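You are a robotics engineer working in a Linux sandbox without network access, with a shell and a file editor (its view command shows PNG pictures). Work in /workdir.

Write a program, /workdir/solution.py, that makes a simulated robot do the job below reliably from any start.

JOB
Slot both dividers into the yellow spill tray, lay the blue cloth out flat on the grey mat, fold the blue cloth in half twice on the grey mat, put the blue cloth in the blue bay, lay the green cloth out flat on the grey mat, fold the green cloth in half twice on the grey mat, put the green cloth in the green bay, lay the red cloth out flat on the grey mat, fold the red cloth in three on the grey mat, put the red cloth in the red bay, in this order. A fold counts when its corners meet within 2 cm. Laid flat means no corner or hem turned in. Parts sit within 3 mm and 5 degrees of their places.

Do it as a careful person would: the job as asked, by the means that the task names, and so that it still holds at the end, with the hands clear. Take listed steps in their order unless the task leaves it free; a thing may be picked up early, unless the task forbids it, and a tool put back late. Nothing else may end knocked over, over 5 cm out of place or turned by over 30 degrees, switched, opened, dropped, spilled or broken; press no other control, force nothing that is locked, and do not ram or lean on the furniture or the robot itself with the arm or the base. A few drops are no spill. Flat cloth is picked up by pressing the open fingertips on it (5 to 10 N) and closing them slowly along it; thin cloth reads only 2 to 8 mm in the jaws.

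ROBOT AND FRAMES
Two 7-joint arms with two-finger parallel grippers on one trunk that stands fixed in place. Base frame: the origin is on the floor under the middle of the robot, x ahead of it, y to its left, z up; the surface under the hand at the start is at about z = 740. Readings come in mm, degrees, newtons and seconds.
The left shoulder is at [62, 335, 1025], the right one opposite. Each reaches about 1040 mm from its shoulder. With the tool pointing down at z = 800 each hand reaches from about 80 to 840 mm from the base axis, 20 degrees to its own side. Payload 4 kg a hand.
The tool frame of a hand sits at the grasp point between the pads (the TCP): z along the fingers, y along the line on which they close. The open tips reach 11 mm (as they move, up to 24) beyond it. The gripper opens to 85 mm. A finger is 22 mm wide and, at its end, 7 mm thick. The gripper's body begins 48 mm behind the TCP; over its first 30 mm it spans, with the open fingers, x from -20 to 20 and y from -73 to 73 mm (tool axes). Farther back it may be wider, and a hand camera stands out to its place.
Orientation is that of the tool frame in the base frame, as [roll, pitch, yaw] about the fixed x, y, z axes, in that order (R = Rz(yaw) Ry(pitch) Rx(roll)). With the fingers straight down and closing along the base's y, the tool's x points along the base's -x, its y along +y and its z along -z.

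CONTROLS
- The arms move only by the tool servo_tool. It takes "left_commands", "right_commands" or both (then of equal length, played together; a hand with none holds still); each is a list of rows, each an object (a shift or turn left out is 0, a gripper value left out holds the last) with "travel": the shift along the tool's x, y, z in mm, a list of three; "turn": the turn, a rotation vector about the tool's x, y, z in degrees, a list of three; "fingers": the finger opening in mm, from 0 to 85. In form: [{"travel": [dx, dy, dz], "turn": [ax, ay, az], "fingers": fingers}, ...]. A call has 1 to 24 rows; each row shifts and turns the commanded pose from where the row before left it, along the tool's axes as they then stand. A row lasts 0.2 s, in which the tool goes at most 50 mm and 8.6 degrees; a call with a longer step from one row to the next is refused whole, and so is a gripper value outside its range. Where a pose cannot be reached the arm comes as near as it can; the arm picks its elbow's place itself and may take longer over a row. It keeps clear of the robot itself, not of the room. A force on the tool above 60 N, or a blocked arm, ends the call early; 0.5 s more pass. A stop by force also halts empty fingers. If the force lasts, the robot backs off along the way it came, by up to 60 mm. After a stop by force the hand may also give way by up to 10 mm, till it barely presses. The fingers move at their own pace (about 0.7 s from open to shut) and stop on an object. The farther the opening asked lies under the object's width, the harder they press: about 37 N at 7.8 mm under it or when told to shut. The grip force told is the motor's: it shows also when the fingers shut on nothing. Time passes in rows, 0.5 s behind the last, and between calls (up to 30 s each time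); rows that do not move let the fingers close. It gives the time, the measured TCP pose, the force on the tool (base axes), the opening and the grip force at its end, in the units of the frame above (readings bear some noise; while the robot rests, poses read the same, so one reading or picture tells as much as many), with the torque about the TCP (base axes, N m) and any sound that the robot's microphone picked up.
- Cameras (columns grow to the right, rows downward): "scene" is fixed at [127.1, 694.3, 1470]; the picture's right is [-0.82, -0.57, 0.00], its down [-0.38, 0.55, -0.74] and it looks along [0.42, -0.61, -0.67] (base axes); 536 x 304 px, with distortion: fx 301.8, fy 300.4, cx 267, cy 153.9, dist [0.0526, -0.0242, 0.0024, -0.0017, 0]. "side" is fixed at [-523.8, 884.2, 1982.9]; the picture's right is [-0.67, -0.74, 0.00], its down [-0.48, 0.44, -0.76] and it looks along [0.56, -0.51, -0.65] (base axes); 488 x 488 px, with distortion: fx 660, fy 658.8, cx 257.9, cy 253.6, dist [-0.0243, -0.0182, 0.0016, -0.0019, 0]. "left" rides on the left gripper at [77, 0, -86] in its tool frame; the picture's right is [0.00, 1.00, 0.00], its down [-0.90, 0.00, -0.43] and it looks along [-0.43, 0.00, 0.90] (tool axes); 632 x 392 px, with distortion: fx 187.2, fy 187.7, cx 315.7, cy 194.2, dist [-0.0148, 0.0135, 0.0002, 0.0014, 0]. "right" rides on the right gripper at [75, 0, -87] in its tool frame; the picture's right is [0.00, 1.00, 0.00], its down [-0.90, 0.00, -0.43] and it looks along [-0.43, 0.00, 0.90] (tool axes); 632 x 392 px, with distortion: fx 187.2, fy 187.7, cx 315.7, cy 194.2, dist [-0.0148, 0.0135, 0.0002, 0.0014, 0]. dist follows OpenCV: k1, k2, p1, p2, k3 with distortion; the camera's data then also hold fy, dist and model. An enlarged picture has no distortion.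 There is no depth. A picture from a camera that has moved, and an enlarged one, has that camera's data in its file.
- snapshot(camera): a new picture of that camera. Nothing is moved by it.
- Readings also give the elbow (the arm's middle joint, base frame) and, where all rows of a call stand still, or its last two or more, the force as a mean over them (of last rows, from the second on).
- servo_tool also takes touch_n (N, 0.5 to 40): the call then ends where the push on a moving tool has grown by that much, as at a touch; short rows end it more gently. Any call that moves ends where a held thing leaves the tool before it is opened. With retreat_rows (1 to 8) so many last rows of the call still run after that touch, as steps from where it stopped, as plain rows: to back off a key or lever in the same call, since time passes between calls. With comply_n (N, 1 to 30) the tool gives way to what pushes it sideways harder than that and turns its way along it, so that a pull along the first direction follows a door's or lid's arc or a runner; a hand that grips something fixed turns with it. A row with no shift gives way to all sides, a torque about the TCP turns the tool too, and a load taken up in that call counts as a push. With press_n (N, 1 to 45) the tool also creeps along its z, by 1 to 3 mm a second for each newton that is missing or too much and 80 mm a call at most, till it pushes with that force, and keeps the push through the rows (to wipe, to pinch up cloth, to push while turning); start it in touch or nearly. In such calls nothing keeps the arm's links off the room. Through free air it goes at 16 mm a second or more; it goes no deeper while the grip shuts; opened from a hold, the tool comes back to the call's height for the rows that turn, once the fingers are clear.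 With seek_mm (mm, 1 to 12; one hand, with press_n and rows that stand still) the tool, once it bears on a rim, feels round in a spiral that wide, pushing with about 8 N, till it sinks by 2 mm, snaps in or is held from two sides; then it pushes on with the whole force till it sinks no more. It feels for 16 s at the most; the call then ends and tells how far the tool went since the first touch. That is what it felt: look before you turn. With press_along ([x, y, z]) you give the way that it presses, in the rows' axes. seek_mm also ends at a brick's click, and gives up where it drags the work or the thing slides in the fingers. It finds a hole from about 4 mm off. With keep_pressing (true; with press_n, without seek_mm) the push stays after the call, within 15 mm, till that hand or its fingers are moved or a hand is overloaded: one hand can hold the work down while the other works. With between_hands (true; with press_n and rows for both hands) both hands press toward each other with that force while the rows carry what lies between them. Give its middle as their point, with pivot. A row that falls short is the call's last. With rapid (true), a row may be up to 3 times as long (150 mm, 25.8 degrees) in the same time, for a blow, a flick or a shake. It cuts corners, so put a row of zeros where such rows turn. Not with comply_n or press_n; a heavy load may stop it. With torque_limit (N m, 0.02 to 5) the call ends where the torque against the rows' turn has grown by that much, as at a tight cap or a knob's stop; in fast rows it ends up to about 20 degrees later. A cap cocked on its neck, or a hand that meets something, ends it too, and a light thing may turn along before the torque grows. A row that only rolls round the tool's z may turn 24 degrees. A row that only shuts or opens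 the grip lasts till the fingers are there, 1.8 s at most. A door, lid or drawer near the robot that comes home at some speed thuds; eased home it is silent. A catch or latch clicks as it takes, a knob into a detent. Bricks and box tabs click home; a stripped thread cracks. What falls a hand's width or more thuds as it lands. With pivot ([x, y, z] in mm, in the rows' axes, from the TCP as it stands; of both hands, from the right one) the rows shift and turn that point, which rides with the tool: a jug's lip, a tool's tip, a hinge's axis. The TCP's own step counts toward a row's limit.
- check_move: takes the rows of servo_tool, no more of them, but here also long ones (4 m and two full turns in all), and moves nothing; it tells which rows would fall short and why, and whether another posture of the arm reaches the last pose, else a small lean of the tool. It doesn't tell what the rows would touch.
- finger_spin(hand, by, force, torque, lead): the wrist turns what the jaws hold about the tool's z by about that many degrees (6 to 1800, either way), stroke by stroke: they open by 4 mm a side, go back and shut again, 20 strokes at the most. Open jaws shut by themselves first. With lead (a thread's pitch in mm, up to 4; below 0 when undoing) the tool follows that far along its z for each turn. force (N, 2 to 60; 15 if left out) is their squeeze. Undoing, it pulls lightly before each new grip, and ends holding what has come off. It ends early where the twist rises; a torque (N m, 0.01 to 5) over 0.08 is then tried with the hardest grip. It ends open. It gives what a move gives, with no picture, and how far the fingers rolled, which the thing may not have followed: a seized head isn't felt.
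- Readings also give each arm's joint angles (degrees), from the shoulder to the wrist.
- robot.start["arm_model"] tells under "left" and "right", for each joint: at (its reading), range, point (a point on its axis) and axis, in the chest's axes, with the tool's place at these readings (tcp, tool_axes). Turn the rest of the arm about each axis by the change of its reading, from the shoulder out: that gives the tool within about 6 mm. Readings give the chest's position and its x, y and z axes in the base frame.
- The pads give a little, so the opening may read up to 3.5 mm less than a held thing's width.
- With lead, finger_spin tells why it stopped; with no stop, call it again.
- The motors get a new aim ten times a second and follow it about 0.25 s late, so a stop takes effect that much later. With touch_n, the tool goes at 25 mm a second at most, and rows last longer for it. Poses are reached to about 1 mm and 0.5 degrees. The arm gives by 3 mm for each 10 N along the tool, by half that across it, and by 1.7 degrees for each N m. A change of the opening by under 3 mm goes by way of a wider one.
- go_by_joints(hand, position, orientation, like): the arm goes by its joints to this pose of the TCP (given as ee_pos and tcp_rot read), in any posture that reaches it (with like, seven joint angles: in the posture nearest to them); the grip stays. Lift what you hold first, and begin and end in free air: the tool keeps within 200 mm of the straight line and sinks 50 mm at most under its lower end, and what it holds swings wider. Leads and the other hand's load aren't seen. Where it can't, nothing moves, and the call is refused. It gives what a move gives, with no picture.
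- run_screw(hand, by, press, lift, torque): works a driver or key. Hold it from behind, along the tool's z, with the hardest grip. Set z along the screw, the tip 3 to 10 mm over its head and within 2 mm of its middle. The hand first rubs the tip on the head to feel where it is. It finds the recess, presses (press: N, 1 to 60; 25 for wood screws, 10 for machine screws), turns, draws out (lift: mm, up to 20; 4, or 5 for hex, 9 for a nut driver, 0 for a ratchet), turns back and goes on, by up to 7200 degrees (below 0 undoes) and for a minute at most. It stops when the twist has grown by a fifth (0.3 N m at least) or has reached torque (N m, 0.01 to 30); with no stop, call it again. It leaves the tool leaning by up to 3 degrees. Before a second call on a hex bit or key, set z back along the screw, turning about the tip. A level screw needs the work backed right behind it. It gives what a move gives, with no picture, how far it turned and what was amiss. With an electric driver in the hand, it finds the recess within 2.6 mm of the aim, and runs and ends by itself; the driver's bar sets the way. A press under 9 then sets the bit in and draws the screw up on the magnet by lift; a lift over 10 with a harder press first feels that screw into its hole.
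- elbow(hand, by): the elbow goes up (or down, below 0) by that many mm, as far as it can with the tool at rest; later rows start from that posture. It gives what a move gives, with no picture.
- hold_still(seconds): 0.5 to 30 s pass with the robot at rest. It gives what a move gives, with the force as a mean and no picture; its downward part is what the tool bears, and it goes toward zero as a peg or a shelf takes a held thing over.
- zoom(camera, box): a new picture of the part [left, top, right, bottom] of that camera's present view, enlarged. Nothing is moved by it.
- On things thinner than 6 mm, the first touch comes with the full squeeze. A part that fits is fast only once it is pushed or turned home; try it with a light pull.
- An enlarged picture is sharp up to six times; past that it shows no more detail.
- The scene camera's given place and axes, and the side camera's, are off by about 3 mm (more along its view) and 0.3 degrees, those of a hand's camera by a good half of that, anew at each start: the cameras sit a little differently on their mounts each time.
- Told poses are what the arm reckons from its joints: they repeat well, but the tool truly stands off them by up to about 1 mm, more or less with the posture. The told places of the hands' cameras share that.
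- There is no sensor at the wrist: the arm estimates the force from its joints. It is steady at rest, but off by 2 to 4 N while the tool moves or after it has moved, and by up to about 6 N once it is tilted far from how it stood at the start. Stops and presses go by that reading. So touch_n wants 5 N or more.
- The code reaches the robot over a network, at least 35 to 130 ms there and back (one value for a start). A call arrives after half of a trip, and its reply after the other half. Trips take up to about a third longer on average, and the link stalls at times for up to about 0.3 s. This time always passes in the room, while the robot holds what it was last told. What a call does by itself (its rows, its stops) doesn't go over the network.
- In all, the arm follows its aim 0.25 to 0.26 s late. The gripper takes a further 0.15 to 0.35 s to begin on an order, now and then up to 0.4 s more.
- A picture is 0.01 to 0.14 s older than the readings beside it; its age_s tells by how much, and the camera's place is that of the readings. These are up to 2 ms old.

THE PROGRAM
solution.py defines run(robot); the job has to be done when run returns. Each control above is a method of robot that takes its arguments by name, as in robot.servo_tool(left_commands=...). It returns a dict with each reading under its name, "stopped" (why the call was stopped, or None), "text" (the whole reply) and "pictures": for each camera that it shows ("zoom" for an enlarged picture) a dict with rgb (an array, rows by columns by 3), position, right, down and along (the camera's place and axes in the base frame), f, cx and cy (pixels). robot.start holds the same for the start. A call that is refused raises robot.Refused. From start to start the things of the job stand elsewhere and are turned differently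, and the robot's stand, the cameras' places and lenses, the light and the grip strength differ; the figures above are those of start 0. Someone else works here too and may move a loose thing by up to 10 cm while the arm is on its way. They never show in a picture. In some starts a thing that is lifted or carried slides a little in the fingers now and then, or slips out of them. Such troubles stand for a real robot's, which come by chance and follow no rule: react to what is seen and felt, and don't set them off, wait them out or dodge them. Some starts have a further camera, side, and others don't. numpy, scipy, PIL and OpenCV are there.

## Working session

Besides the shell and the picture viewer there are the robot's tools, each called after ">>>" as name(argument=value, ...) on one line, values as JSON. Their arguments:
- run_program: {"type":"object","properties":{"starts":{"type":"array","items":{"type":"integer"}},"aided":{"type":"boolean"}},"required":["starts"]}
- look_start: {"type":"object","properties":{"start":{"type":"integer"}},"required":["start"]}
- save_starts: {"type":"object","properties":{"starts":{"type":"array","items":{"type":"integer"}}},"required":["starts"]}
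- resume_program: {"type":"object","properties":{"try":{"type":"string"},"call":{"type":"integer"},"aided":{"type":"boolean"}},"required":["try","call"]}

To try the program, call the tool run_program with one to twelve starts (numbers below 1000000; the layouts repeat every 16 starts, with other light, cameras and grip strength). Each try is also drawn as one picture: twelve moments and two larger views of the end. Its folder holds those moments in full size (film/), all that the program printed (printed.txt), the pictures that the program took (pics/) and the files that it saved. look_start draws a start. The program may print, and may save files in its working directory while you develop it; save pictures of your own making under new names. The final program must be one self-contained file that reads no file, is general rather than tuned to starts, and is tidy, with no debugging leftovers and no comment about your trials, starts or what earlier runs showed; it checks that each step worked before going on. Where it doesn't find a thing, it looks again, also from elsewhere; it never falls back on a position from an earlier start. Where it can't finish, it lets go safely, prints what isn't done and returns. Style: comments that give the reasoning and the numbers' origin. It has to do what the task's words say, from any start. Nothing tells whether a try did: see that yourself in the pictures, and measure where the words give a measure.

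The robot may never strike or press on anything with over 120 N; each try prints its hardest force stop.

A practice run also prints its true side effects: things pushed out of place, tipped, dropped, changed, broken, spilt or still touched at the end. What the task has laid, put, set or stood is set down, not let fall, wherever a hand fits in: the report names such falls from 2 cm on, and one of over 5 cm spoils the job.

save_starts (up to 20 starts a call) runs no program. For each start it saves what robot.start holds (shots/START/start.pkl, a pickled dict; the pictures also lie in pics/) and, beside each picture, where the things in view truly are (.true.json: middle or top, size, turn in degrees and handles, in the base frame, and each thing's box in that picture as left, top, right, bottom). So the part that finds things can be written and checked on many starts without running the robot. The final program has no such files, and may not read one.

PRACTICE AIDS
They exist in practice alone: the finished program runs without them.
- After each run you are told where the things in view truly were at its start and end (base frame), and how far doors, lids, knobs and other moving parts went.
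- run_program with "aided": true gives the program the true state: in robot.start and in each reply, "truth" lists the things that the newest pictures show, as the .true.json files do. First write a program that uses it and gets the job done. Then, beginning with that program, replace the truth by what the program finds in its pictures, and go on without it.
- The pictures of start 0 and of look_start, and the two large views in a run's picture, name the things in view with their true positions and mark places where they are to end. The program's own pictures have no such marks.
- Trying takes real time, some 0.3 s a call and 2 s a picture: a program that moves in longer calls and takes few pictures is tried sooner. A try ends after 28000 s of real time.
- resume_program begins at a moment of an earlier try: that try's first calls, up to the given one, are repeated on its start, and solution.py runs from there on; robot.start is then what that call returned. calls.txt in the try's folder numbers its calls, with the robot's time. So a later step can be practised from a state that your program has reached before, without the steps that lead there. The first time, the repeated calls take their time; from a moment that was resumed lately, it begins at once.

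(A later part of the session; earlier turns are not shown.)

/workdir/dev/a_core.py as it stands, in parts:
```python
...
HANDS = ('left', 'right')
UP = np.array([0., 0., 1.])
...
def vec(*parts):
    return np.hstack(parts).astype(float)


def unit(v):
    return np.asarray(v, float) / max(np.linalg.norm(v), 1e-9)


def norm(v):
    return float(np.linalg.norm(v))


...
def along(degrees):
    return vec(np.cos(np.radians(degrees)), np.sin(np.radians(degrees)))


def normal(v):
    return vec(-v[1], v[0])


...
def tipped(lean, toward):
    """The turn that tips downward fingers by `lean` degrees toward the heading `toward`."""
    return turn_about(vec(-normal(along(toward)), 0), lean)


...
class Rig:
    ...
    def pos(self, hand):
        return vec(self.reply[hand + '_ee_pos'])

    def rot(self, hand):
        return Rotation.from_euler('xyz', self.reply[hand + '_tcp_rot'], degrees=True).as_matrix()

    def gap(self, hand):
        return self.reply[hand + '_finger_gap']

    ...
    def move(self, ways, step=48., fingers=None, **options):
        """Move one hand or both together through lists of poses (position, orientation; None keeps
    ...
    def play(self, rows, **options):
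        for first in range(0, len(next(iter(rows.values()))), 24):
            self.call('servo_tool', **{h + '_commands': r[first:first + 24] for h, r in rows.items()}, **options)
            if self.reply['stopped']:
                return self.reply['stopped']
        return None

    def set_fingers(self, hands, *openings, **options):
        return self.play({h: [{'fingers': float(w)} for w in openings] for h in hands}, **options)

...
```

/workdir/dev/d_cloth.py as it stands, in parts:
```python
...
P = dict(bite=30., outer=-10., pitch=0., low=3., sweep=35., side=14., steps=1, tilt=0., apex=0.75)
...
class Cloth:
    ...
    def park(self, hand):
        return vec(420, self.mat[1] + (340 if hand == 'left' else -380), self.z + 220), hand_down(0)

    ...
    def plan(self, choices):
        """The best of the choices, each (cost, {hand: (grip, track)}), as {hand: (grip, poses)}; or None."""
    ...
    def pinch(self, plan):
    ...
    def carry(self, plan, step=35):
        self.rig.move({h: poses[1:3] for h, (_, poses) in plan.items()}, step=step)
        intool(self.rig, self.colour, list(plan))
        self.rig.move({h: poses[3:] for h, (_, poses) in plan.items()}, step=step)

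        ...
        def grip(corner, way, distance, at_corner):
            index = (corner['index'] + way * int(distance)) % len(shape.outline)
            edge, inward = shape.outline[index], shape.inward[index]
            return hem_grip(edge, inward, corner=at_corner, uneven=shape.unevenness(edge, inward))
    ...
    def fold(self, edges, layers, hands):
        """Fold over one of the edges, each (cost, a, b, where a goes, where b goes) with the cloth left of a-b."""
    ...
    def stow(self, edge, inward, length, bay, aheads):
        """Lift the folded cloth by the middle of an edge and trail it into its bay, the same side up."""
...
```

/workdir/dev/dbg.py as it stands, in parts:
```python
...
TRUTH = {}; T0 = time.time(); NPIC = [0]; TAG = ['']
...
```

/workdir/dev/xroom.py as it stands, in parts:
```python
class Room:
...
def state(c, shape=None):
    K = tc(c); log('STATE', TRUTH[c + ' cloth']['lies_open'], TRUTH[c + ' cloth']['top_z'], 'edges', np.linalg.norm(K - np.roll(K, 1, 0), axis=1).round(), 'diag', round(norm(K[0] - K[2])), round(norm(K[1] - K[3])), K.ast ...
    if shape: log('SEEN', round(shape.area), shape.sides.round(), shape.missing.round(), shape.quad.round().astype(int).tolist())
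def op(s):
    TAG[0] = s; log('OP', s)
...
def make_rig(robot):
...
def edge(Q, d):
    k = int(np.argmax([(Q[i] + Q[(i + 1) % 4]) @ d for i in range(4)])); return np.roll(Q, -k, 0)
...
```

```bash
cd /workdir; cat dev/b_cloth_see.py
```

```text
# ---------------------------------------------------------------- seeing cloth

def tints(rgb):
    """Log colour ratios red/green and blue/green, with the cast of the white and grey surfaces taken out."""
    logs = np.log(cv2.GaussianBlur(rgb.astype(np.float32), (0, 0), 0.7) + 6)
    ratios = np.stack([logs[..., 0] - logs[..., 1], logs[..., 2] - logs[..., 1]], -1)
    plain = (np.abs(ratios) < 0.3).all(-1) & (rgb[..., 1] > 60) & (rgb.max(-1) < 250)
    return ratios - (np.median(ratios[plain], axis=0) if plain.sum() > 100 else 0)


def colour_strength(rgb, colour):
    """How strongly each pixel shows the colour: near 0 on table and mat, near 1 on the thing."""
    red, blue = np.moveaxis(tints(rgb), -1, 0)
    if colour == 'blue':
        return np.minimum((blue - red) / 1.1, np.minimum(-red / 0.45, blue / 0.25))
    if colour == 'green':
        return np.minimum(-red / 0.6, -blue / 0.35)
    if colour == 'red':
        return np.minimum(red / 0.85, (red + 2 * blue) / 0.6)
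    return np.minimum(-blue / 0.8, (red + 0.3) / 0.3) * (red < -blue)


def resample(points, spacing):
    closed = np.vstack([points, points[:1]])
    run = vec(0, np.cumsum(np.linalg.norm(np.diff(closed, axis=0), axis=1)))
    at = np.linspace(0, run[-1], max(int(run[-1] / spacing), 8), endpoint=False)
    return np.stack([np.interp(at, run, closed[:, k]) for k in (0, 1)], -1)


def fit_line(points):
    """Middle, direction (first point to last) and greatest deviation of the best line."""
    middle = points.mean(0)
    direction = np.linalg.svd(points - middle, full_matrices=False)[2][0]
    direction = direction * np.sign(direction @ (points[-1] - points[0]) + 1e-9)
    return middle, direction, np.abs((points - middle) @ normal(direction)).max()


def crossing(p, u, q, v):
    return p + u * ((q - p) @ normal(v)) / (u @ normal(v) + 1e-12)


class Shape:
    """A cloth's outline on the table: points 1 mm apart, counter-clockwise seen from above."""

    def __init__(self, plan, mask):
        self.plan, self.mask = plan, mask
        contour = max(cv2.findContours(mask.astype(np.uint8), cv2.RETR_EXTERNAL, cv2.CHAIN_APPROX_NONE)[0], key=len)
        points = ndimage.gaussian_filter1d(plan.to_mm(contour[:, 0]), 1.2, axis=0, mode='wrap')
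        area = cv2.contourArea(points.astype(np.float32), True)
        self.outline = resample(points if area > 0 else points[::-1], 1.)
        self.area = abs(area)
        self.centre = plan.xy[mask].mean(0)
        tangent = np.roll(self.outline, -6, 0) - np.roll(self.outline, 6, 0)
        self.inward = np.stack([-tangent[:, 1], tangent[:, 0]], -1) / (np.linalg.norm(tangent, axis=1)[:, None] + 1e-9)
        # How much darker the ground is just beside the outline than 15 mm out. A single layer
        # lying flat casts next to no shadow; a fold stands some mm high and does.
        grey = self.brightness(self.outline[:, None] - vec(2.5, 3.5, 4.5, 14, 16, 18)[:, None] * self.inward[:, None])
        self.shadow = ndimage.median_filter(1 - grey[:, :3].mean(1) / grey[:, 3:].mean(1), 21, mode='wrap')
        self.corners = self._corners()
        self.quad = self._quad()
        self.sides = np.linalg.norm(np.roll(self.quad, -1, 0) - self.quad, axis=1)
        self.missing = np.linalg.norm(self.outline - self.quad[:, None], axis=2).min(1)

    def brightness(self, grid):
        return sample(self.plan.pic, np.dstack([grid, np.full(grid.shape[:2], self.plan.z)]))[0].astype(float).sum(-1) + 1

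    def span(self, index, start, end):
        return np.arange(index + start, index + end, np.sign(end - start)) % len(self.outline)

    def bend(self, reach):
        before, after = self.outline - np.roll(self.outline, reach, 0), np.roll(self.outline, -reach, 0) - self.outline
        return np.degrees(np.arctan2(before[:, 0] * after[:, 1] - before[:, 1] * after[:, 0], (before * after).sum(1)))

    def _corners(self):
        """The outline's convex corners. The cloth's own are sharp right angles that cast no shadow;
        where a fold meets a hem, one side has a shadow or the angle is another."""
        bend = self.bend(8)
        turning = bend + self.bend(4)
        found = []
        for i in np.flatnonzero((turning == ndimage.maximum_filter1d(turning, 21, mode='wrap')) & (bend > 28)):
            (p, u, _), (q, v, _) = (fit_line(self.outline[self.span(i, 3 * w, 22 * w)]) for w in (-1, 1))
            tip = crossing(p, u, q, v)
            if norm(tip - self.outline[i]) > 12:
                tip = self.outline[i]
            angle = np.degrees(np.arccos(np.clip(u @ v, -1, 1)))
            blunt = np.linalg.norm(self.outline[self.span(i, -6, 7)] - tip, axis=1).min()
            shadow = max(self.shadow[(i + 17 * w) % len(bend)] for w in (-1, 1))
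            hems = {}
            for w in (-1, 1):
                way = self.span(i, 12 * w, 330 * w)
                ends = (np.abs(bend[way]) > 24) | (self.shadow[way] > 0.16)
                hems[w] = 12 + int(np.argmax(ends) if ends.any() else len(way))
            doubt = max(abs(angle - 91) / 12, shadow / 0.1, blunt / 2.5, 22 / min(hems.values()))
            found.append(dict(index=i, tip=tip, sides={-1: u, 1: v}, angle=angle, hems=hems, doubt=doubt))
        return found

    def _quad(self):
        """The four-sided figure that the middle parts of the outline's sides span, counter-clockwise."""
        quad = cv2.boxPoints(cv2.minAreaRect(self.outline.astype(np.float32))).astype(float)
        quad = quad if cv2.contourArea(quad.astype(np.float32), True) > 0 else quad[::-1]
        lines = []
        for a, b in zip(quad, np.roll(quad, -1, 0)):
            run, depth = (self.outline - a) @ unit(b - a) / norm(b - a), (self.outline - a) @ normal(unit(b - a))
            points = self.outline[(np.abs(run - 0.5) < 0.38) & (depth < 30) & (self.inward @ normal(unit(b - a)) > 0.7)]
            if len(points) < 20:
                return quad
            line = cv2.fitLine(points.astype(np.float32), cv2.DIST_HUBER, 1., 0.01, 0.01)[:, 0].astype(float)
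            lines.append((line[2:], line[:2]))
        return np.array([crossing(*lines[k - 1], *lines[k]) for k in range(4)])

    def unevenness(self, point, inward):
        """The greatest step in brightness (as a share) where the inner fingertip would come down."""
        grid = point + np.arange(5, 40, 2.)[:, None, None] * inward + np.arange(-10, 11, 2.)[:, None] * normal(inward)
        grey = ndimage.gaussian_filter(np.log(self.brightness(grid)), 0.8)
        return float(np.hypot(*np.gradient(grey)).max() * 2)


def find_cloth(pic, colour, low, high, z, keep_out=None):
    """The largest patch of the colour within the bounds, or None. keep_out masks places by their xy."""
    plan = Plan(pic, low, high, z, 0.5)
    strength = sample(pic, np.dstack([plan.xy, np.full(plan.seen.shape, z)]), colour_strength(pic['rgb'], colour))[0]
    mask = (strength > 0.42) & plan.seen
    if keep_out is not None:
        mask &= ~keep_out(plan.xy)
    mask = cv2.morphologyEx(mask.astype(np.uint8), cv2.MORPH_CLOSE, np.ones((5, 5)))
    labels, count = ndimage.label(ndimage.binary_fill_holes(mask))
    if not count:
        return None
    sizes = np.bincount(labels.ravel())[1:] * plan.cell ** 2
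    # Even a tight heap covers a tenth of the cloth's area.
    return Shape(plan, labels == sizes.argmax() + 1) if sizes.max() > 3000 else None
```

```bash
cd /workdir; cat dev/d_cloth.py
```

```text
# ---------------------------------------------------------------- handling cloth

TIP = 24.  # The shut fingertips end this far beyond the TCP.
P = dict(bite=30., outer=-10., pitch=0., low=3., sweep=35., side=14., steps=1, tilt=0., apex=0.75)


def tip_pose(point, z, rot):
    """The pose with the shut fingertips over the point and their lowest edge at height z."""
    return vec(point, z + 11 * abs(rot[2, 0]) + 7 * abs(rot[2, 1])) - TIP * rot[:, 2], rot


def hem_grip(edge, inward, **more):
    return dict(point=edge + (P['bite'] + P['outer']) / 2 * inward, inward=inward, width=P['bite'] - P['outer'], **more)


class Cloth:
    def __init__(self, rig, room, colour, size):
        self.rig, self.room, self.colour, self.size = rig, room, colour, size
        self.mat, self.z = room.mat[:2], room.mat[2]

    def park(self, hand):
        return vec(420, self.mat[1] + (340 if hand == 'left' else -380), self.z + 220), hand_down(0)

    def look(self, centre=None, radius=190, hand='left'):
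        rig = self.rig
        centre = vec(self.mat if centre is None else centre, self.z)
        poses = {h: rig.view_pose(h, centre, 400, 0) if h == hand else self.park(h) for h in HANDS}
        rig.move(poses, fingers=85)
        for h in HANDS:
            if abs(rig.reply[h + '_joint angles'][2]) > 25:
                rig.reset_posture(h, *poses[h])
        pic = rig.close_up(hand, ring(centre, radius, self.z))
        return find_cloth(pic, self.colour, centre[:2] - 300, centre[:2] + 300, self.z + 1, self.room.over_tray if hand == 'left' else None)

    def ways(self, hand, grip, track):
        """All ways in which the hand can take the grip and follow the track: (cost, poses, bodies)."""
        rig, found = self.rig, []
        for side, lean in itertools.product((90, -90), (0, 12, -12, 24, -24)):
            spin = heading(grip['inward']) + side
            rot = tipped(P['tilt'], heading(grip['inward'])) @ hand_down(spin, lean, spin)
            poses, cost = [tip_pose(grip['point'], self.z, rot)], 0.5 * abs(lean)
            bodies = [body(rig.chain[hand], *poses[0])]
            swung = 0
            for xy, z, swing, pitch in track:
                if bodies[-1] is None:
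                    break
                for extra in (0, 8, -8, 16, -16, 24):
                    pose = tip_pose(xy, z, tipped(extra, rig.outward(hand, xy)) @ tipped(*pitch) @ turn_about(UP, swing) @ rot)
                    spheres = body(rig.chain[hand], *pose)
                    if spheres is not None:
                        break
                # The wrist must not have to go round the other way, which would wring the cloth.
                wrung = abs(rig.tilt_and_spin(hand, *pose)[3] - rig.tilt_and_spin(hand, *poses[-1])[3] - swing + swung) > 120
                poses.append(pose)
                bodies.append(None if wrung else spheres)
                cost, swung = cost + 0.15 * abs(extra), swing
            if bodies[-1] is not None:
                found.append((cost, poses, bodies))
        return found

    def plan(self, choices):
        """The best of the choices, each (cost, {hand: (grip, track)}), as {hand: (grip, poses)}; or None."""
        best, least = None, np.inf
        for cost, jobs in sorted(choices, key=lambda c: c[0]):
            if cost >= least:
                break
            for ways in itertools.product(*(self.ways(h, *job) for h, job in jobs.items())):
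                room = min(map(clearance, ways[0][2], ways[1][2])) if len(ways) == 2 else 50
                total = cost + sum(w[0] for w in ways) + max(50 - room, 0)
                if room > 15 and total < least:
                    best, least = {h: (jobs[h][0], w[1]) for h, w in zip(jobs, ways)}, total
        log('PLAN', best and (list(best), least))
        return best

    def pinch(self, plan):
        rig = self.rig
        widths = {h: grip['width'] for h, (grip, _) in plan.items()}
        ways = {h: [(poses[0][0] + z * UP, poses[0][1]) for z in (70, 2)] for h, (_, poses) in plan.items()}
        rig.move({h: ways.get(h) or self.park(h) for h in HANDS}, fingers=widths)
        rig.play({h: [{'fingers': float(w)}] * 6 for h, w in widths.items()}, press_n=7)
        rig.play({h: [{'fingers': float(f)} for f in np.linspace(w, 0, P['steps'] + 1)[1:]] for h, w in widths.items()}, press_n=7)
        if all(rig.gap(h) > 0.4 for h in plan):
            return True
        rig.set_fingers(plan, 24)
        rig.move({h: (rig.pos(h) + 60 * UP, None) for h in plan})
        return False

    def carry(self, plan, step=35):
        self.rig.move({h: poses[1:3] for h, (_, poses) in plan.items()}, step=step)
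        intool(self.rig, self.colour, list(plan))
        self.rig.move({h: poses[3:] for h, (_, poses) in plan.items()}, step=step)

    def let_go(self, hands, ahead, sweep=None):
        rig = self.rig
        sweep = P['sweep'] if sweep is None else sweep
        rig.set_fingers(hands, 16)
        rig.move({h: [(rig.pos(h) + vec(sweep * ahead, z), None) for z in (0, 70)] for h in hands}, step=20, fingers=24)

    def drag_out(self, point, inward):
        """Lift the cloth by one place till it hangs free, and trail it onto the mat from the left."""
        x = np.clip(self.mat[0], 400, 450)
        choices = []
        for turned in (0, 45, -45, 90):
            grip = dict(point=point, inward=along(heading(inward) + turned), width=44)
            swing = wrap(-90 - heading(grip['inward']), 180)
            track = [(point, self.z + 150, 0, (0, 0))] + [(vec(x, self.mat[1] + y), self.z + z, swing, (0, 0)) for y, z in ((330, 1.42 * self.size), (20, 90), (-120, 8))]
            choices.append((abs(turned) / 3, {'left': (grip, track)}))
        plan = self.plan(choices)
        if plan and self.pinch(plan):
            self.carry(plan, 42)
            self.let_go(plan, vec(0, -1), 15)
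        return plan

    def lay(self, grips):
        """Lift the cloth by two places of one hem and trail it onto the mat."""
        half, choices = self.size / 2, []
        length = norm(grips[0]['point'] - grips[1]['point']) + 2
        hang = np.hypot(self.size, self.size - length)
        for ahead, pair in itertools.product((vec(1, 0), vec(0, -1)), (grips, grips[::-1])):
            swing = wrap(heading(ahead) + 90 - heading(pair[0]['point'] - pair[1]['point']))
            across = (half - P['side'] - length / 2) * (pair[0]['corner'] - pair[1]['corner'])
            back, end = (185 if ahead[0] else 260), half - P['bite'] + 3
            jobs = {}
            for h, grip, side in zip(HANDS, pair, (1, -1)):
                jobs[h] = grip, [(grip['point'], self.z + 140, 0, (0, 0))] + [
                    (self.mat + s * ahead + (across + side * length / 2) * normal(ahead), self.z + z, swing, (-pitch, heading(ahead)))
                    for s, z, pitch in ((-back, hang + 10, 0), (20 - back, hang - 25, 0), (end - 70, 50, P['pitch'] / 2), (end - 30, 20, P['pitch']), (end, P['low'], P['pitch']))]
            if abs(swing) < 135:
                choices.append((0.1 * abs(swing) + (0 if ahead[0] else 20), jobs))
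        plan = self.plan(choices)
        if plan and self.pinch(plan):
            self.carry(plan, 42)
            poses = plan['left'][1]
            self.let_go(plan, unit((poses[-1][0] - poses[2][0])[:2]))
        return plan

    def options(self, shape):
        found = []
        if shape.area > 0.85 * self.size ** 2:
            for k in range(4):
                a, b = shape.quad[k], shape.quad[(k + 1) % 4]
                e = unit(b - a)
                grips = [hem_grip(a + P['side'] * e, normal(e), corner=1), hem_grip(b - P['side'] * e, normal(e), corner=1)]
                found.append((500 - 5 * (shape.missing[k] + shape.missing[(k + 1) % 4] + abs(shape.sides[k] - self.size)), grips))

        def grip(corner, way, distance, at_corner):
            index = (corner['index'] + way * int(distance)) % len(shape.outline)
            edge, inward = shape.outline[index], shape.inward[index]
            return hem_grip(edge, inward, corner=at_corner, uneven=shape.unevenness(edge, inward))
        own = [c for c in shape.corners if c['doubt'] < 1.3]
        for c, way in itertools.product(own, (-1, 1)):
            first = grip(c, way, P['side'], 1)
            ends = [((o['index'] - c['index']) * way) % len(shape.outline) for o in own if o is not c]
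            whole = [e for e in ends if abs(e - self.size) < 22 and c['hems'][way] > e - 25]
            if whole:
                found.append((350 - 50 * c['doubt'], [first, grip(c, way, whole[0] - P['side'], 1)]))
                continue
            for d in range(min(c['hems'][way] - 12, int(self.size) - 20), 115, -15):
                second = grip(c, way, d, 0)
                found.append((d - 80 * c['doubt'] - 300 * max(second['uneven'] - 0.08, 0), [first, second]))
        return sorted(found, key=lambda f: -f[0])

    def smooth(self, spots, layers=1):
        """Stroke outward over each (corner, outward) with the shut fingertips and press the corner down."""
        rig = self.rig
        for corner, out in spots:
            z = self.z + 2 * layers
            grip = dict(point=corner - 35 * out, inward=-out, width=0)
            track = [(corner - s * out, z + h, 0, (0, 0)) for s, h in ((35, 50), (35, 4), (15, 2), (6, -1.5), (6, 50))]
            plan = self.plan([(abs(rig.chain[h].shoulder[1] - corner[1]) / 20, {h: (grip, track)}) for h in HANDS])
            if plan:
                h, (_, poses) = next(iter(plan.items()))
                rig.move({o: poses[1] if o == h else self.park(o) for o in HANDS}, fingers={h: 0})
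                rig.move({h: poses[2:5]}, step=15)
                rig.move({h: poses[5]})

    def fold(self, edges, layers, hands):
        """Fold over one of the edges, each (cost, a, b, where a goes, where b goes) with the cloth left of a-b."""
        choices = []
        for cost, a, b, to_a, to_b in edges:
            e, to_e = unit(b - a), unit(to_b - to_a)
            swing, reach = wrap(heading(to_e) - heading(e)), norm(to_a + to_b - a - b) / 2
            middle, to_middle, spread = (a + b) / 2, (to_a + to_b) / 2, norm(b - a) / 2 - P['side']
            jobs = []
            for offset in (-spread, spread) if hands == 2 else (0,):
                grip = hem_grip(middle + offset * e, normal(e))
                end = to_middle + offset * to_e - P['bite'] * normal(to_e)
                low = 2 * layers + P['low']
                jobs.append((grip, [(grip['point'] + share * (end - grip['point']), self.z + z, swing * share, (-pitch * P['pitch'], heading(normal(e))))
                                    for share, z, pitch in ((0.08, 30, 0), (0.5, P['apex'] * reach / 2, 0.3), (0.9, low + 22, 1), (1, low, 1))]))
            for order in (HANDS, HANDS[::-1]):
                choices.append((cost, dict(zip(order, jobs))))
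        plan = self.plan(choices)
        if not plan or not self.pinch(plan):
            return False
        self.carry(plan, 25)
        self.let_go(plan, next(iter(plan.values()))[0]['inward'])
        return True

    def stow(self, edge, inward, length, bay, aheads):
        """Lift the folded cloth by the middle of an edge and trail it into its bay, the same side up."""
        choices = []
        for cost, ahead in aheads:
            grip = hem_grip(edge, inward)
            swing = wrap(heading(ahead) - heading(-inward))
            end = bay[:2] + (length / 2 - P['bite'] + 5) * ahead
            tail = bay[:2] - (length / 2 + 8) * ahead
            hang = length - P['bite']
            track = [(grip['point'] + 0.3 * hang * inward, self.z + 0.7 * hang, 0, (0, 0)), (grip['point'] + 0.8 * hang * inward, self.z + hang + 60, 0, (0, 0)),
                     (tail, self.z + hang + 60, swing, (0, 0)), (tail, bay[2] + hang + 5, swing, (0, 0))]
            track += [(end - hang * (1 - np.cos(a)) * 0 - hang * (1 - s) * ahead, bay[2] + 6 + hang * h, swing, (0, 0)) for a, s, h in ((0, 0.25, 0.85), (0, 0.7, 0.4), (0, 1, 0))]
            choices.append((cost + 0.1 * abs(swing), {'right': (grip, track)}))
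        plan = self.plan(choices)
        if not plan or not self.pinch(plan):
            return False
        self.carry(plan, 30)
        self.let_go(plan, vec(0, 0), 0)
        return True
```

```bash
cd /workdir; for f in dbg.py xlib.py xroom.py xtrial.py x5.py x6.py b.sh l.sh ops.py show.py zs.sh fake.py data.py mont.py; do echo "=== $f"; cat dev/$f; done
```

```text
=== dbg.py

# ======== DEV ONLY
import pickle, time, os, re, traceback, glob, json
np.set_printoptions(precision=1, suppress=True, linewidth=200)
TRUTH = {}; T0 = time.time(); NPIC = [0]; TAG = ['']
LOG = open('log.txt', 'w')
def log(*a):
    print('%4.0f' % (time.time() - T0), *a, file=LOG, flush=True)
_call = Rig.call
def call(self, control, **kw):
    r = _call(self, control, **kw)
    self.n = getattr(self, 'n', 0) + 1
    for t in r.get('truth') or []: TRUTH[t['name']] = t
    ex = [l for l in r['text'].split('\n') if not l.startswith(('left_', 'right_', 'chest', 'time_s', 'taken', 'stops so')) and 'joints allow' not in l and 'of its own' not in l]
    if control in ('zoom', 'snapshot'):
        pic = list(r['pictures'].values())[0]
        pickle.dump(dict(pic=pic, truth=r.get('truth'), tag=TAG[0], reply={k: v for k, v in self.reply.items() if k not in ('pictures', 'text', 'truth')}), open('p%03d.pkl' % self.n, 'wb'))
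        log('#%d' % self.n, control, kw['camera'], TAG[0])
    else:
        hs = [h for h in HANDS if h + '_commands' in kw or kw.get('hand') == h]
        log('#%d' % self.n, 't=%.1f' % r['time_s'], {k: v for k, v in kw.items() if 'commands' not in k and k not in ('position', 'orientation', 'like')} or '', *['%s p=%s F=%s gap=%s q=%s' % (h[0].upper(), self.pos(h), self.force(h), self.gap(h), np.round(r[h + '_joint angles']).astype(int)) for h in hs], ('!! ' + ' | '.join(ex)) if ex else '')
    return r
Rig.call = call
def dev_start(robot):
    if 'arm_model' not in robot.start:
        log('resumed', list(robot.start))
    for t in robot.start.get('truth') or []: TRUTH[t['name']] = t
    log(os.getcwd())
def tc(c): return np.array(TRUTH[c + ' cloth']['own_corners'], float)
=== xlib.py
def grasp_pose(rig, h, xy, closing, z, prefer=None):
    out = rig.outward(h, xy)
    prefer = out if prefer is None else prefer
    side = prefer + wrap(closing + 90 - prefer, 180)
    for lean in (0, 6, 12, 18, 24, 30):
        rot = hand_down(side, lean, out)
        pos = vec(xy, z) - 24 * rot[:, 2]
        if rig.reaches(h, pos, rot): return pos, rot
    raise Trouble('reach')
def pinch(rig, spec, width=40, force=7, prefer={}, z=741, lean=None):
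    G = {h: grasp_pose(rig, h, xy, c, z, prefer.get(h)) for h, (xy, c) in spec.items()}
    if lean:
        G = {h: (p + 24 * r[:, 2] - 24 * (tipped(*lean) @ r)[:, 2] + [0, 0, 11 * np.sin(np.radians(abs(lean[0])))], tipped(*lean) @ r) for h, (p, r) in G.items()}
    rig.move({h: [(vec(p[:2], max(830, min(rig.pos(h)[2], 880))), r), (p + [0, 0, 2], r)] for h, (p, r) in G.items()}, fingers=width)
    rig.set_fingers(spec, *[width] * 6, press_n=force)
    rig.play({h: [{'fingers': 0., 'travel': [0, 0, .01]}] + [{'travel': [0, 0, .01]}] * 4 for h in spec}, press_n=force)
def look(rig, c, X, half=190, h='left'):
    o = 'right' if h == 'left' else 'left'
    rig.move({h: rig.view_pose(h, X, 400, 0), o: (vec(X[0], X[1] - 280 * (1 if o == 'right' else -1), 930), hand_down(0))}, fingers=85)
    p = rig.close_up(h, ring(X, half, 741)); K = tc(c); log(c, K.tolist(), TRUTH[c + ' cloth']['lies_open'], TRUTH[c + ' cloth']['top_z'], 'edges', np.linalg.norm(K - np.roll(K, 1, 0), axis=1))
    return p
def intool(rig, c, hs):
    K = tc(c)
    log('   corner in tool', *['%s %s' % (h, rig.rot(h).T @ (K[np.argmin(np.linalg.norm(K - rig.pos(h), axis=1))] - rig.pos(h))) for h in hs])
def startno(): return int(re.findall(r'\d+', os.getcwd())[-1])
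=== xroom.py
class Room:
    def __init__(self):
        self.mat = vec(TRUTH['grey mat']['top']); self.tray = vec(TRUTH['spill tray']['centre'])
    def over_tray(self, xy):
        return (np.abs(xy - self.tray[:2]) < [178, 159]).all(-1)
def state(c, shape=None):
    K = tc(c); log('STATE', TRUTH[c + ' cloth']['lies_open'], TRUTH[c + ' cloth']['top_z'], 'edges', np.linalg.norm(K - np.roll(K, 1, 0), axis=1).round(), 'diag', round(norm(K[0] - K[2])), round(norm(K[1] - K[3])), K.astype(int).tolist())
    if shape: log('SEEN', round(shape.area), shape.sides.round(), shape.missing.round(), shape.quad.round().astype(int).tolist())
def op(s):
    TAG[0] = s; log('OP', s)
def vs(): return 'b%d/%d n%d t%d p%d s%d' % (P['bite'], P['outer'], P['steps'], P['tilt'], P['pitch'], P['sweep'])
def make_rig(robot):
    dev_start(robot)
    if robot.start['time_s'] < 0.5: return Rig(robot)
    class S: pass
    s = S(); s.start = pickle.load(open('/workdir/shots/%d/start.pkl' % int(re.findall(r'start(\d+)', os.getcwd())[-1]), 'rb'))
    rig = Rig(s); rig.robot, rig.reply = robot, robot.start
    for f in glob.glob('/workdir/shots/%d/pics/*.true.json' % int(re.findall(r'start(\d+)', os.getcwd())[-1])):
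        for t in json.load(open(f))['things']: TRUTH.setdefault(t['name'], t)
    return rig
def edge(Q, d):
    k = int(np.argmax([(Q[i] + Q[(i + 1) % 4]) @ d for i in range(4)])); return np.roll(Q, -k, 0)
X, Y = vec(1, 0), vec(0, 1)
=== xtrial.py
def trial(C, pt, inward, bite, outer, tilt, force, asym=1., pics=0, lift=30, hand=None, step=4):
    rig = C.rig
    P.update(bite=bite, outer=outer, tilt=tilt)
    op('b%d/%d t%.1f f%d a%.1f' % (bite, outer, tilt, force, asym))
    g = hem_grip(pt, inward)
    plan = C.plan([(abs(rig.chain[h].shoulder[1] - pt[1]) / 20, {h: (g, [])}) for h in ([hand] if hand else HANDS)])
    h, (_, poses) = next(iter(plan.items())); pos, rot = poses[0]; w = g['width']
    rig.move({o: [(pos + z * UP, rot) for z in (70, 1 + w / 2 * np.sin(np.radians(tilt)))] if o == h else C.park(o) for o in HANDS}, fingers={h: w})
    rig.set_fingers([h], *[w] * 6, press_n=force)
    ws = np.linspace(w, 0, int(w // step) + 1); d = rot.T @ vec(inward, 0) * asym * (ws[0] - ws[1]) / 2
    rows = [{'fingers': float(f), 'travel': d.tolist()} for f in ws[1:]]
    z = rig.pos(h)
    for part in np.array_split(np.array(rows), max(pics, 1)):
        rig.play({h: list(part)}, press_n=force)
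        if pics > 1: rig.close_up(h, ring(rig.pos(h), 40, z[2] - 15))
    z = rig.pos(h); rig.move({h: (z + lift * UP, None)}, step=15); state(C.colour)
    if pics: rig.close_up(h, ring(z, 40, z[2] + lift - 15))
    rig.move({h: (z + 3 * UP, None)}, step=15); rig.set_fingers([h], 24); rig.move({h: (z + 60 * UP, None)})
=== x5.py
def run(robot):
    dev_start(robot); rig = Rig(robot); room = Room()
    rng = np.random.default_rng(startno())
    for h in HANDS: rig.reset_posture(h, *Cloth(rig, room, '', 0).park(h))
    def vary(multi=False):
        b, o, t = [(28, -10, 0), (36, -8, 0), (30, -10, 2), (36, 5, 0)][rng.integers(4)]
        P.update(bite=b + 6 * multi, outer=o, tilt=t, steps=rng.choice([1, 4]), pitch=rng.choice([0, 15]), sweep=35)
    for c in ('blue', 'green', 'red'):
        C = Cloth(rig, room, c, 258)
        def look(where=None, **k):
            s = C.look(where, **k); state(c, s); return s
        where = vec(TRUTH[c + ' cloth']['centre'])[:2]
        for it in range(9):
            shape = look(where)
            if TRUTH[c + ' cloth']['lies_open'] >= 0.94 and shape.missing.max() < 14: break
            vary(); done = False
            for score, grips in C.options(shape)[:4]:
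                op('lay%d %s' % (norm(grips[0]['point'] - grips[1]['point']), vs()))
                done = C.lay(grips)
                if done: break
            where = None
            for k in sorted(shape.corners, key=lambda k: k['doubt'] + rng.uniform(0, .4)):
                if done: break
                d = unit(k['sides'][1] + k['sides'][-1]); op('single %.1f' % k['doubt'])
                done = C.drag_out(k['tip'] + 18 * d, d); where = C.mat + [0, 50]
            if norm(vec(TRUTH[c + ' cloth']['centre'])[:2] - C.mat) > 150: where = vec(TRUTH[c + ' cloth']['centre'])[:2]
        else:
            return
        def iron(shape, pts, layers):
            P['tilt'] = 0
            op('iron'); C.smooth([(p, unit(np.sign(p - shape.centre))) for p in pts], layers); return look()
        K = tc(c)
        shape = iron(shape, [q for q in shape.quad if K[np.linalg.norm(K[:, :2] - q, axis=1).argmin(), 2] > 746], 1)
        def edge(Q, d):
            k = int(np.argmax([(Q[i] + Q[(i + 1) % 4]) @ d for i in range(4)])); return np.roll(Q, -k, 0)
        def attempt(name, f, shape, multi=False, **k):
            for t in range(4):
                vary(multi); op(name + ' ' + vs()); ok = f(shape); shape = look(**(k if ok else {}))
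                if ok: break
            return shape
        X, Y = vec(1, 0), vec(0, 1)
        if c != 'red':
            def f1(s): Q = edge(s.quad, X); return C.fold([(0, Q[0], Q[1], Q[3], Q[2])], 1, 2)
            shape = attempt('fold1', f1, shape)
            shape = iron(shape, edge(shape.quad, -X)[:2], 2)
            nh = 1 + (startno() + (c == 'green')) % 2
            def f2(s): Q = edge(s.quad, Y); return C.fold([(0, Q[0], Q[1], Q[3], Q[2])], 3, nh)
            shape = attempt('fold2x%d' % nh, f2, shape, True)
            def f3(s):
                Q = edge(s.quad, Y if startno() % 4 < 2 else -Y)
                return C.stow((Q[0] + Q[1]) / 2, normal(unit(Q[1] - Q[0])), norm(Q[2] - Q[1]), vec(TRUTH[c + ' bay']['top']), [(0, along(a)) for a in (0, 90, 180, 270)])
        else:
            def f1(s): Q = edge(s.quad, -Y); return C.fold([(0, Q[0], Q[1], Q[0] + .64 * (Q[3] - Q[0]), Q[1] + .64 * (Q[2] - Q[1]))], 1, 2)
            shape = attempt('third1', f1, shape)
            def f2(s): Q = edge(s.quad, Y); return C.fold([(0, Q[0], Q[1], Q[3], Q[2])], 4, 2)
            shape = attempt('third2', f2, shape)
            def f3(s):
                Q = edge(s.quad, X)
                return C.stow((Q[0] + Q[1]) / 2, normal(unit(Q[1] - Q[0])), norm(Q[2] - Q[1]), vec(TRUTH[c + ' bay']['top']), [(0, X)])
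        attempt('stow', f3, shape, True, where=vec(TRUTH[c + ' bay']['top'])[:2], hand='right')
=== x6.py
exec(open('/workdir/dev/xtrial.py').read())
def run(robot):
    rig = make_rig(robot); room = Room(); c = 'blue'; C = Cloth(rig, room, c, 258)
    def look(where=None, **k):
        s = C.look(where, **k); state(c, s); return s
    s = look()
    Q = edge(s.quad, Y); e = unit(Q[1] - Q[0])
    trial(C, Q[1] - 16 * e, normal(e), 40, -5, 3, 7, pics=3)
    Q = edge(s.quad, -Y); e = unit(Q[1] - Q[0])
    trial(C, Q[0] + 16 * e, normal(e), 40, -5, 1.5, 7, pics=3)
    Q = edge(s.quad, -X); e = unit(Q[1] - Q[0])
    trial(C, (Q[0] + Q[1]) / 2, normal(e), 40, -5, 5, 7, pics=3)
    Q = edge(s.quad, X); e = unit(Q[1] - Q[0])
    trial(C, (Q[0] + Q[1]) / 2, normal(e), 40, -5, 3, 7, pics=3)
=== b.sh
cd /workdir; cat dev/a_core.py dev/b_cloth_see.py dev/d_cloth.py dev/dbg.py dev/xlib.py dev/xroom.py dev/$1.py > solution.py; (cd /tmp; python3 -c "exec(open('/workdir/solution.py').read())"); date
=== l.sh
# short log of the newest run
cd /workdir; d=$(ls -d runs/* | tail -1); echo $d; date; grep -E "${1:-OP|STATE|press_n|!!}" $d/log.txt | sed -E "s/q=\[[^]]*\]//g; s/\{'press_n': ([0-9]+)\}/p\1/; s/^ *[0-9]+ //; s/ +/ /g" | cut -c1-170
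=== ops.py
import sys,re
# one line per operation
for d in sys.argv[1:]:
    t=open(d+'/log.txt').read()
    for blk in t.split(' OP ')[1:]:
        name=re.split(r' -?\d+\.\d\d+|\n',blk)[0]
        plan=re.findall(r'PLAN (.*)',blk)
        if plan and plan[-1]=="None": continue
        plan=[]
        pr=[l for l in blk.split('\n') if 'press_n' in l]
        gaps=re.findall(r'gap=([\d.]+)',pr[-1]) if pr else ''
        Fz=re.findall(r'F=\[.*?([-\d.]+) *\]',pr[-2]) if len(pr)>1 else ''
        st=re.findall(r'STATE (\S+) (\S+)',blk); it=re.findall(r'corner in tool (.*)',blk)
        pl=re.sub(r'\.\d+','',plan[-1]) if plan else ''
        print(d.split('start')[1],name,pl,' '.join(gaps),'Fz',*Fz,'|',*it,'->',*(st[0] if st else ''),*[x[:90] for x in re.findall(r'!! (.*)',blk)])
=== show.py
import sys,pickle,glob,os; sys.path.insert(0,'/workdir/dev')
from a_core import *
# usage: show.py cols size files...   (map view: far = up, left = left)
cols,size=int(sys.argv[1]),int(sys.argv[2]); ims=[]
for f in sys.argv[3:]:
    D=pickle.load(open(f,'rb')); p=D['pic']
    if os.environ.get('RAW'):
        im=p['rgb'][...,::-1].copy(); im=cv2.resize(im,(size,size*392//632),interpolation=cv2.INTER_AREA)
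    else:
        H,W=p['rgb'].shape[:2]
        ray=p['along']+p['right']*(W/2-p['cx'])/p['f']+p['down']*(H/2-p['cy'])/p['f']
        t=(741-p['position'][2])/ray[2]; c=p['position']+t*ray; half=float(os.environ.get('HALF',0)) or abs(t)*H/p['f']/2*1.05
        pl=Plan(p,c[:2]-half,c[:2]+half,742,2*half/size)
        im=np.ascontiguousarray((pl.rgb*pl.seen[...,None])[:size,:size].transpose(1,0,2)[::-1,::-1,::-1])
        for t in D.get('truth') or []:
            if 'own_corners' in t:
                for k,X in enumerate(np.array(t['own_corners'],float)):
                    X=p['position']+(X-p['position'])*(742-p['position'][2])/(X[2]-p['position'][2])
                    u=pl.to_px(X); q=(int(size-1-u[1]),int(size-1-u[0]))
                    cv2.circle(im,q,6,(0,255,255),1); cv2.putText(im,str(k),(q[0]+6,q[1]-6),0,.45,(0,255,255),1)
    s=f.split('/')[-2].split('_')[-1][5:]+':'+f.split('/')[-1][1:-4]+' '+str(D.get('tag',''))
    cv2.putText(im,s,(3,14),0,0.45,(0,0,0),3);cv2.putText(im,s,(3,14),0,0.45,(255,255,255),1)
    ims.append(im)
H=max(i.shape[0] for i in ims);W=max(i.shape[1] for i in ims)
m=np.zeros(((len(ims)+cols-1)//cols*H,cols*W,3),np.uint8)
for k,i in enumerate(ims): m[k//cols*H:k//cols*H+i.shape[0],k%cols*W:k%cols*W+i.shape[1]]=i
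cv2.imwrite('/tmp/m.png',m)
=== zs.sh
# list zoom pickles of the runs given
for d in "$@"; do grep ' zoom ' $d/log.txt | sed -E "s/.*#([0-9]+) .*/\1/" | xargs -r printf "$d/p%03d.pkl\n"; done
=== fake.py
# kinematic stand-in for catching crashes: replays stored pictures
import pickle,sys,os,glob,numpy as np
from scipy.spatial.transform import Rotation as Ro
class Refused(Exception): pass
class Fake:
    Refused=Refused
    def __init__(s,n,pics):
        s.start=pickle.load(open(f'/workdir/shots/{n}/start.pkl','rb')); s.pics=[pickle.load(open(p,'rb')) for p in pics]; s.k=0
        s.start['truth']=s.pics[0]['truth']+[t for f in glob.glob(f'/workdir/shots/{n}/pics/*.true.json') for t in __import__('json').load(open(f))['things']]
        s.r={k:v for k,v in s.start.items() if k not in('pictures','truth')}; s.r['text']=''
    def servo_tool(s,left_commands=None,right_commands=None,**k):
        s.r=dict(s.r)
        for h,rows in(('left',left_commands),('right',right_commands)):
            if not rows: continue
            assert len(rows)<=24
            p=np.array(s.r[h+'_ee_pos']);R=Ro.from_euler('xyz',s.r[h+'_tcp_rot'],degrees=True)
            for w in rows:
                t=np.array(w.get('travel',[0,0,0.]));u=np.array(w.get('turn',[0,0,0.]))
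                assert np.linalg.norm(t)<=50 and np.linalg.norm(u)<=8.6,(t,u)
                p=p+R.apply(t);R=R*Ro.from_rotvec(u,degrees=True)
                if 'fingers' in w: s.r[h+'_finger_gap']=max(w['fingers'],2)
            s.r[h+'_ee_pos']=p.tolist();s.r[h+'_tcp_rot']=R.as_euler('xyz',degrees=True).tolist()
        return s.r
    def go_by_joints(s,hand,position,orientation,like):
        s.r=dict(s.r);s.r[hand+'_ee_pos']=position;s.r[hand+'_tcp_rot']=orientation;s.r[hand+'_joint angles']=like;return s.r
    def zoom(s,camera,box):
        D=s.pics[min(s.k,len(s.pics)-1)];s.k+=1
        return dict(s.r,pictures={'zoom':D['pic']},truth=D['truth'])
if __name__=='__main__':
    os.chdir('/tmp'); os.makedirs('fake_start1',exist_ok=True); os.chdir('fake_start1')
    G={}; exec(open('/workdir/solution.py').read(),G); G['run'](Fake(int(sys.argv[1]),['/workdir/'+p for p in sys.argv[2:]]))
=== data.py
import pickle,glob,os,re
exec(open('/workdir/dev/a_core.py').read()); exec(open('/workdir/dev/b_cloth_see.py').read())
def samples(extra=()):
    for s in (0,1,2,5,9,13):
        D=pickle.load(open(f'/workdir/runs/004_start{s}/data.pkl','rb'))
        for c in ('blue','green','red'): yield f'4/{s}{c}',D[c],c,D['T'][c+' cloth']
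    for f in sorted(glob.glob('/workdir/runs/00[568]_*/p*.pkl'))+[f for e in extra for f in sorted(glob.glob(e))]:
        D=pickle.load(open(f,'rb')); p=D['pic']
        if 'dist' in p or not D['truth']: continue
        ray=p['along']+p['right']*(316-p['cx'])/p['f']+p['down']*(196-p['cy'])/p['f']; c=p['position']+ray*(741-p['position'][2])/ray[2]
        ts=[t for t in D['truth'] if 'own_corners' in t]
        if not ts: continue
        t=min(ts,key=lambda t:norm(vec(t['centre'])-c))
        if norm(vec(t['centre'])-c)<150: yield '/'.join(re.findall(r'\d+',f)),p,t['name'].split()[0],t
=== mont.py
import sys,cv2,numpy as np
# usage: mont.py out cols scale files...
out,cols,sc=sys.argv[1],int(sys.argv[2]),float(sys.argv[3])
ims=[]
for f in sys.argv[4:]:
    im=cv2.imread(f)
    im=cv2.resize(im,None,fx=sc,fy=sc,interpolation=cv2.INTER_AREA if sc<1 else cv2.INTER_CUBIC)
    cv2.putText(im,f.split('/')[-1][:-4],(3,14),0,0.45,(0,0,0),3);cv2.putText(im,f.split('/')[-1][:-4],(3,14),0,0.45,(255,255,255),1)
    ims.append(im)
H=max(i.shape[0] for i in ims);W=max(i.shape[1] for i in ims)
rows=(len(ims)+cols-1)//cols
m=np.zeros((rows*H,cols*W,3),np.uint8)
for k,i in enumerate(ims): m[k//cols*H:k//cols*H+i.shape[0],k%cols*W:k%cols*W+i.shape[1]]=i
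cv2.imwrite(out,m)
```

```bash
cd /workdir; python3 -c "
import json
d=json.load(open('shots/0/pics/000_scene.true.json')) if __import__('os').path.exists('shots/0/pics/000_scene.true.json') else None
import glob
print(glob.glob('shots/0/pics/*'))
print(json.dumps(d)[:3500])
"; nproc; free -g
```

```text
['shots/0/pics/000_scene.png', 'shots/0/pics/000_left.json', 'shots/0/pics/000_left.png', 'shots/0/pics/000_side.true.json', 'shots/0/pics/000_scene.json', 'shots/0/pics/000_scene.true.json', 'shots/0/pics/000_right.true.json', 'shots/0/pics/000_right.png', 'shots/0/pics/000_left.true.json', 'shots/0/pics/000_side.json', 'shots/0/pics/000_right.json', 'shots/0/pics/000_side.png']
{"time_s": 0.0, "things": [{"name": "long divider", "centre": [787.0, -132.0, 760.0], "size": [340.0, 16.0, 40.0], "yaw": -90.0, "tilt": 0, "foot_top_z": [740.0, 780.0], "box": [233, 90, 273, 129]}, {"name": "short divider", "centre": [673.0, -217.0, 765.0], "size": [164.0, 4.0, 40.0], "yaw": -84.0, "tilt": 0, "foot_top_z": [745.0, 785.0], "box": [274, 97, 293, 124]}, {"name": "blue cloth", "centre": [387.0, 435.0, 757.0], "corners": [[501.0, 435.0, 748.0], [359.0, 516.0, 762.0], [309.0, 440.0, 747.0], [398.0, 325.0, 743.0]], "top_z": 795.0, "own_corners": [[378.0, 500.0, 741.0], [314.0, 404.0, 743.0], [398.0, 325.0, 743.0], [471.0, 517.0, 741.0]], "lies_open": 0.36, "box": [191, 239, 271, 309]}, {"name": "grey mat", "top": [425.0, 60.0, 741.0], "size": [330.0, 300.0], "yaw": -90.0}, {"name": "blue bay", "top": [369.0, -222.0, 744.0], "size": [164.0, 167.0], "yaw": -90.0}, {"name": "green cloth", "centre": [704.0, 400.0, 755.0], "corners": [[760.0, 340.0, 753.0], [756.0, 462.0, 742.0], [620.0, 463.0, 741.0], [600.0, 391.0, 743.0]], "top_z": 788.0, "own_corners": [[713.0, 438.0, 741.0], [775.0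, 392.0, 741.0], [700.0, 462.0, 773.0], [620.0, 463.0, 741.0]], "lies_open": 0.26, "box": [135, 184, 191, 236]}, {"name": "green bay", "top": [540.0, -222.0, 744.0], "size": [164.0, 167.0], "yaw": -90.0}, {"name": "red cloth", "centre": [686.0, 115.0, 758.0], "corners": [[771.0, 69.0, 741.0], [664.0, 231.0, 742.0], [611.0, 129.0, 760.0], [754.0, 19.0, 741.0]], "top_z": 790.0, "own_corners": [[669.0, 129.0, 741.0], [765.0, 20.0, 742.0], [666.0, 57.0, 781.0], [664.0, 231.0, 742.0]], "lies_open": 0.27, "box": [213, 141, 245, 183]}, {"name": "red bay", "top": [455.0, -374.0, 744.0], "size": [132.0, 338.0], "yaw": -90.0}, {"name": "spill tray", "centre": [455.0, -290.0, 757.0], "size": [312.0, 350.0, 34.0], "yaw": -90.0, "tilt": 0, "foot_top_z": [740.0, 774.0], "box": [282, 89, 379, 162]}, {"name": "divider stand", "centre": [694.0, -214.0, 748.0], "size": [140.0, 70.0, 17.0], "yaw": -84.0, "tilt": 0, "foot_top_z": [740.0, 757.0], "box": [264, 102, 293, 124]}]}
2
               total        used        free      shared  buff/cache   available
Mem:               3           0           3           0           0           3
Swap:              0           0           0
```

View /workdir/start0/pics/000_scene.png

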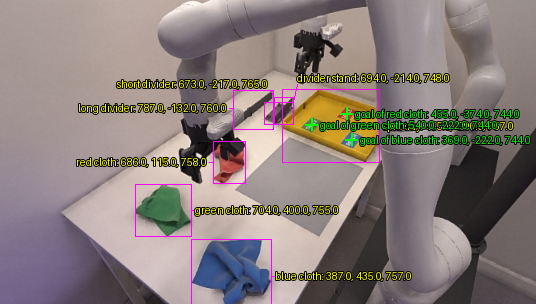

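```bash
cd /workdir; python3 - <<'E'
s=open('dev/d_cloth.py').read()
s=s.replace("P = dict(bite=30., outer=-10., pitch=0., low=3., sweep=35., side=14., steps=1, tilt=0., apex=0.75)","P = dict(bite=30., outer=-6., pitch=0., low=4., sweep=12., side=14., steps=1, tilt=3., apex=0.75, push=1., flop=1.)")
s=s.replace("""    return dict(point=edge + (P['bite'] + P['outer']) / 2 * inward, inward=inward, width=P['bite'] - P['outer'], **more)""",
"""    width = P['bite'] - P['outer']
    push = P['push'] * width / 2
    return dict(point=edge + (P['bite'] - width / 2 + push) * inward, inward=inward, width=width, push=push, tilt=P['tilt'], **more)""")
s=s.replace("rot = tipped(P['tilt'], heading","rot = tipped(grip.get('tilt', 0), heading")
a=s.index("    def pinch(self, plan):"); b=s.index("    def carry(")
s=s[:a]+'''    def pinch(self, plan):
        rig = self.rig
        widths = {h: grip['width'] for h, (grip, _) in plan.items()}
        pushes = {h: vec(grip.get('push', 0) * grip['inward'], 0) for h, (grip, _) in plan.items()}
        ways = {h: [(poses[0][0] - pushes[h] + z * UP, poses[0][1]) for z in (70, 2)] for h, (_, poses) in plan.items()}
        rig.move({h: ways.get(h) or self.park(h) for h in HANDS}, fingers=widths)
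        rig.play({h: [{'fingers': float(w)}] * 6 for h, w in widths.items()}, press_n=7)
        count = int(max(widths.values()) // 4)
        rig.play({h: [{'fingers': float(f), 'travel': (rig.rot(h).T @ pushes[h] / count).tolist()} for f in np.linspace(w, 0, count + 1)[1:]] + [{'fingers': 0.}]
                  for h, w in widths.items()}, press_n=7)
        if all(rig.gap(h) > 0.4 for h in plan):
            return True
        rig.set_fingers(plan, 24)
        rig.move({h: (rig.pos(h) + 60 * UP, None) for h in plan})
        return False

'''+s[b:]
s=s.replace("end = to_middle + offset * to_e - P['bite'] * normal(to_e)","end = to_middle + offset * to_e - P['flop'] * P['bite'] * normal(to_e)")
open('dev/d_cloth.py','w').write(s)
E
cat > dev/x7.py <<'E'
def run(robot):
    rig = make_rig(robot); room = Room(); c = 'blue'; C = Cloth(rig, room, c, 258)
    def look(where=None, **k):
        s = C.look(where, **k); state(c, s); return s
    s = look()
    P.update(bite=40, outer=-5)
    Q = edge(s.quad, Y); op('fold2x2'); C.fold([(0, Q[0], Q[1], Q[3], Q[2])], 3, 2)
    s = look()
    Q = edge(s.quad, -Y); op('stow'); P.update(bite=44)
    C.stow((Q[0] + Q[1]) / 2, normal(unit(Q[1] - Q[0])), norm(Q[2] - Q[1]), vec(TRUTH[c + ' bay']['top']), [(0, along(a)) for a in (0, 90, 180, 270)])
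    look(vec(TRUTH[c + ' bay']['top'])[:2], hand='right')
E
bash dev/b.sh x7
```

```text
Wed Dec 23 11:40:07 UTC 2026
```

>>> resume_program(try="012_start3", call=72, aided=true)

```text
start 3: the program ran to its end; ended at 213 s after 21 calls; force stops 0; side effects: none; picture: runs/014_start3/film.png
truly, at the start (base frame, mm): long divider middle [781.0, -309.0, 765.0], turned -108.0 degrees; short divider middle [739.0, -296.0, 765.0], turned -108.0 degrees; blue cloth middle [442.0, 313.0, 757.0], its own corners [[404.0, 375.0, 741.0], [380.0, 275.0, 741.0], [542.0, 212.0, 741.0], [488.0, 426.0, 741.0]], 43% lying open; grey mat top [475.0, 10.0, 741.0], turned -90.0 degrees; blue bay top [419.0, -272.0, 744.0], turned -90.0 degrees; green cloth middle [723.0, 342.0, 758.0], its own corners [[736.0, 378.0, 741.0], [780.0, 289.0, 760.0], [753.0, 373.0, 789.0], [622.0, 386.0, 741.0]], 25% lying open; green bay top [590.0, -272.0, 744.0], turned -90.0 degrees; red cloth middle [721.0, 88.0, 759.0], its own corners [[682.0, 117.0, 741.0], [738.0, -8.0, 742.0], [687.0, 78.0, 785.0], [667.0, 195.0, 741.0]], 24% lying open; red bay top [505.0, -424.0, 744.0], turned -90.0 degrees; spill tray middle [505.0, -340.0, 757.0], turned -90.0 degrees; divider stand middle [760.0, -302.0, 748.0], turned -108.0 degrees
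truly, at the end (base frame, mm): long divider middle [781.0, -309.0, 765.0], turned -108.0 degrees; short divider middle [739.0, -296.0, 765.0], turned -108.0 degrees; blue cloth middle [427.0, -262.0, 751.0], its own corners [[376.0, -324.0, 745.0], [451.0, -222.0, 761.0], [359.0, -316.0, 757.0], [373.0, -318.0, 745.0]], 24% lying open; grey mat top [475.0, 10.0, 741.0], turned -90.0 degrees; blue bay top [419.0, -272.0, 744.0], turned -90.0 degrees; green cloth middle [723.0, 342.0, 758.0], its own corners [[736.0, 378.0, 741.0], [780.0, 289.0, 760.0], [753.0, 373.0, 789.0], [622.0, 386.0, 741.0]], 25% lying open; green bay top [590.0, -272.0, 744.0], turned -90.0 degrees; red cloth middle [721.0, 88.0, 759.0], its own corners [[682.0, 117.0, 741.0], [738.0, -8.0, 742.0], [687.0, 78.0, 785.0], [667.0, 195.0, 741.0]], 24% lying open; red bay top [505.0, -424.0, 744.0], turned -90.0 degrees; spill tray middle [505.0, -340.0, 757.0], turned -90.0 degrees
```

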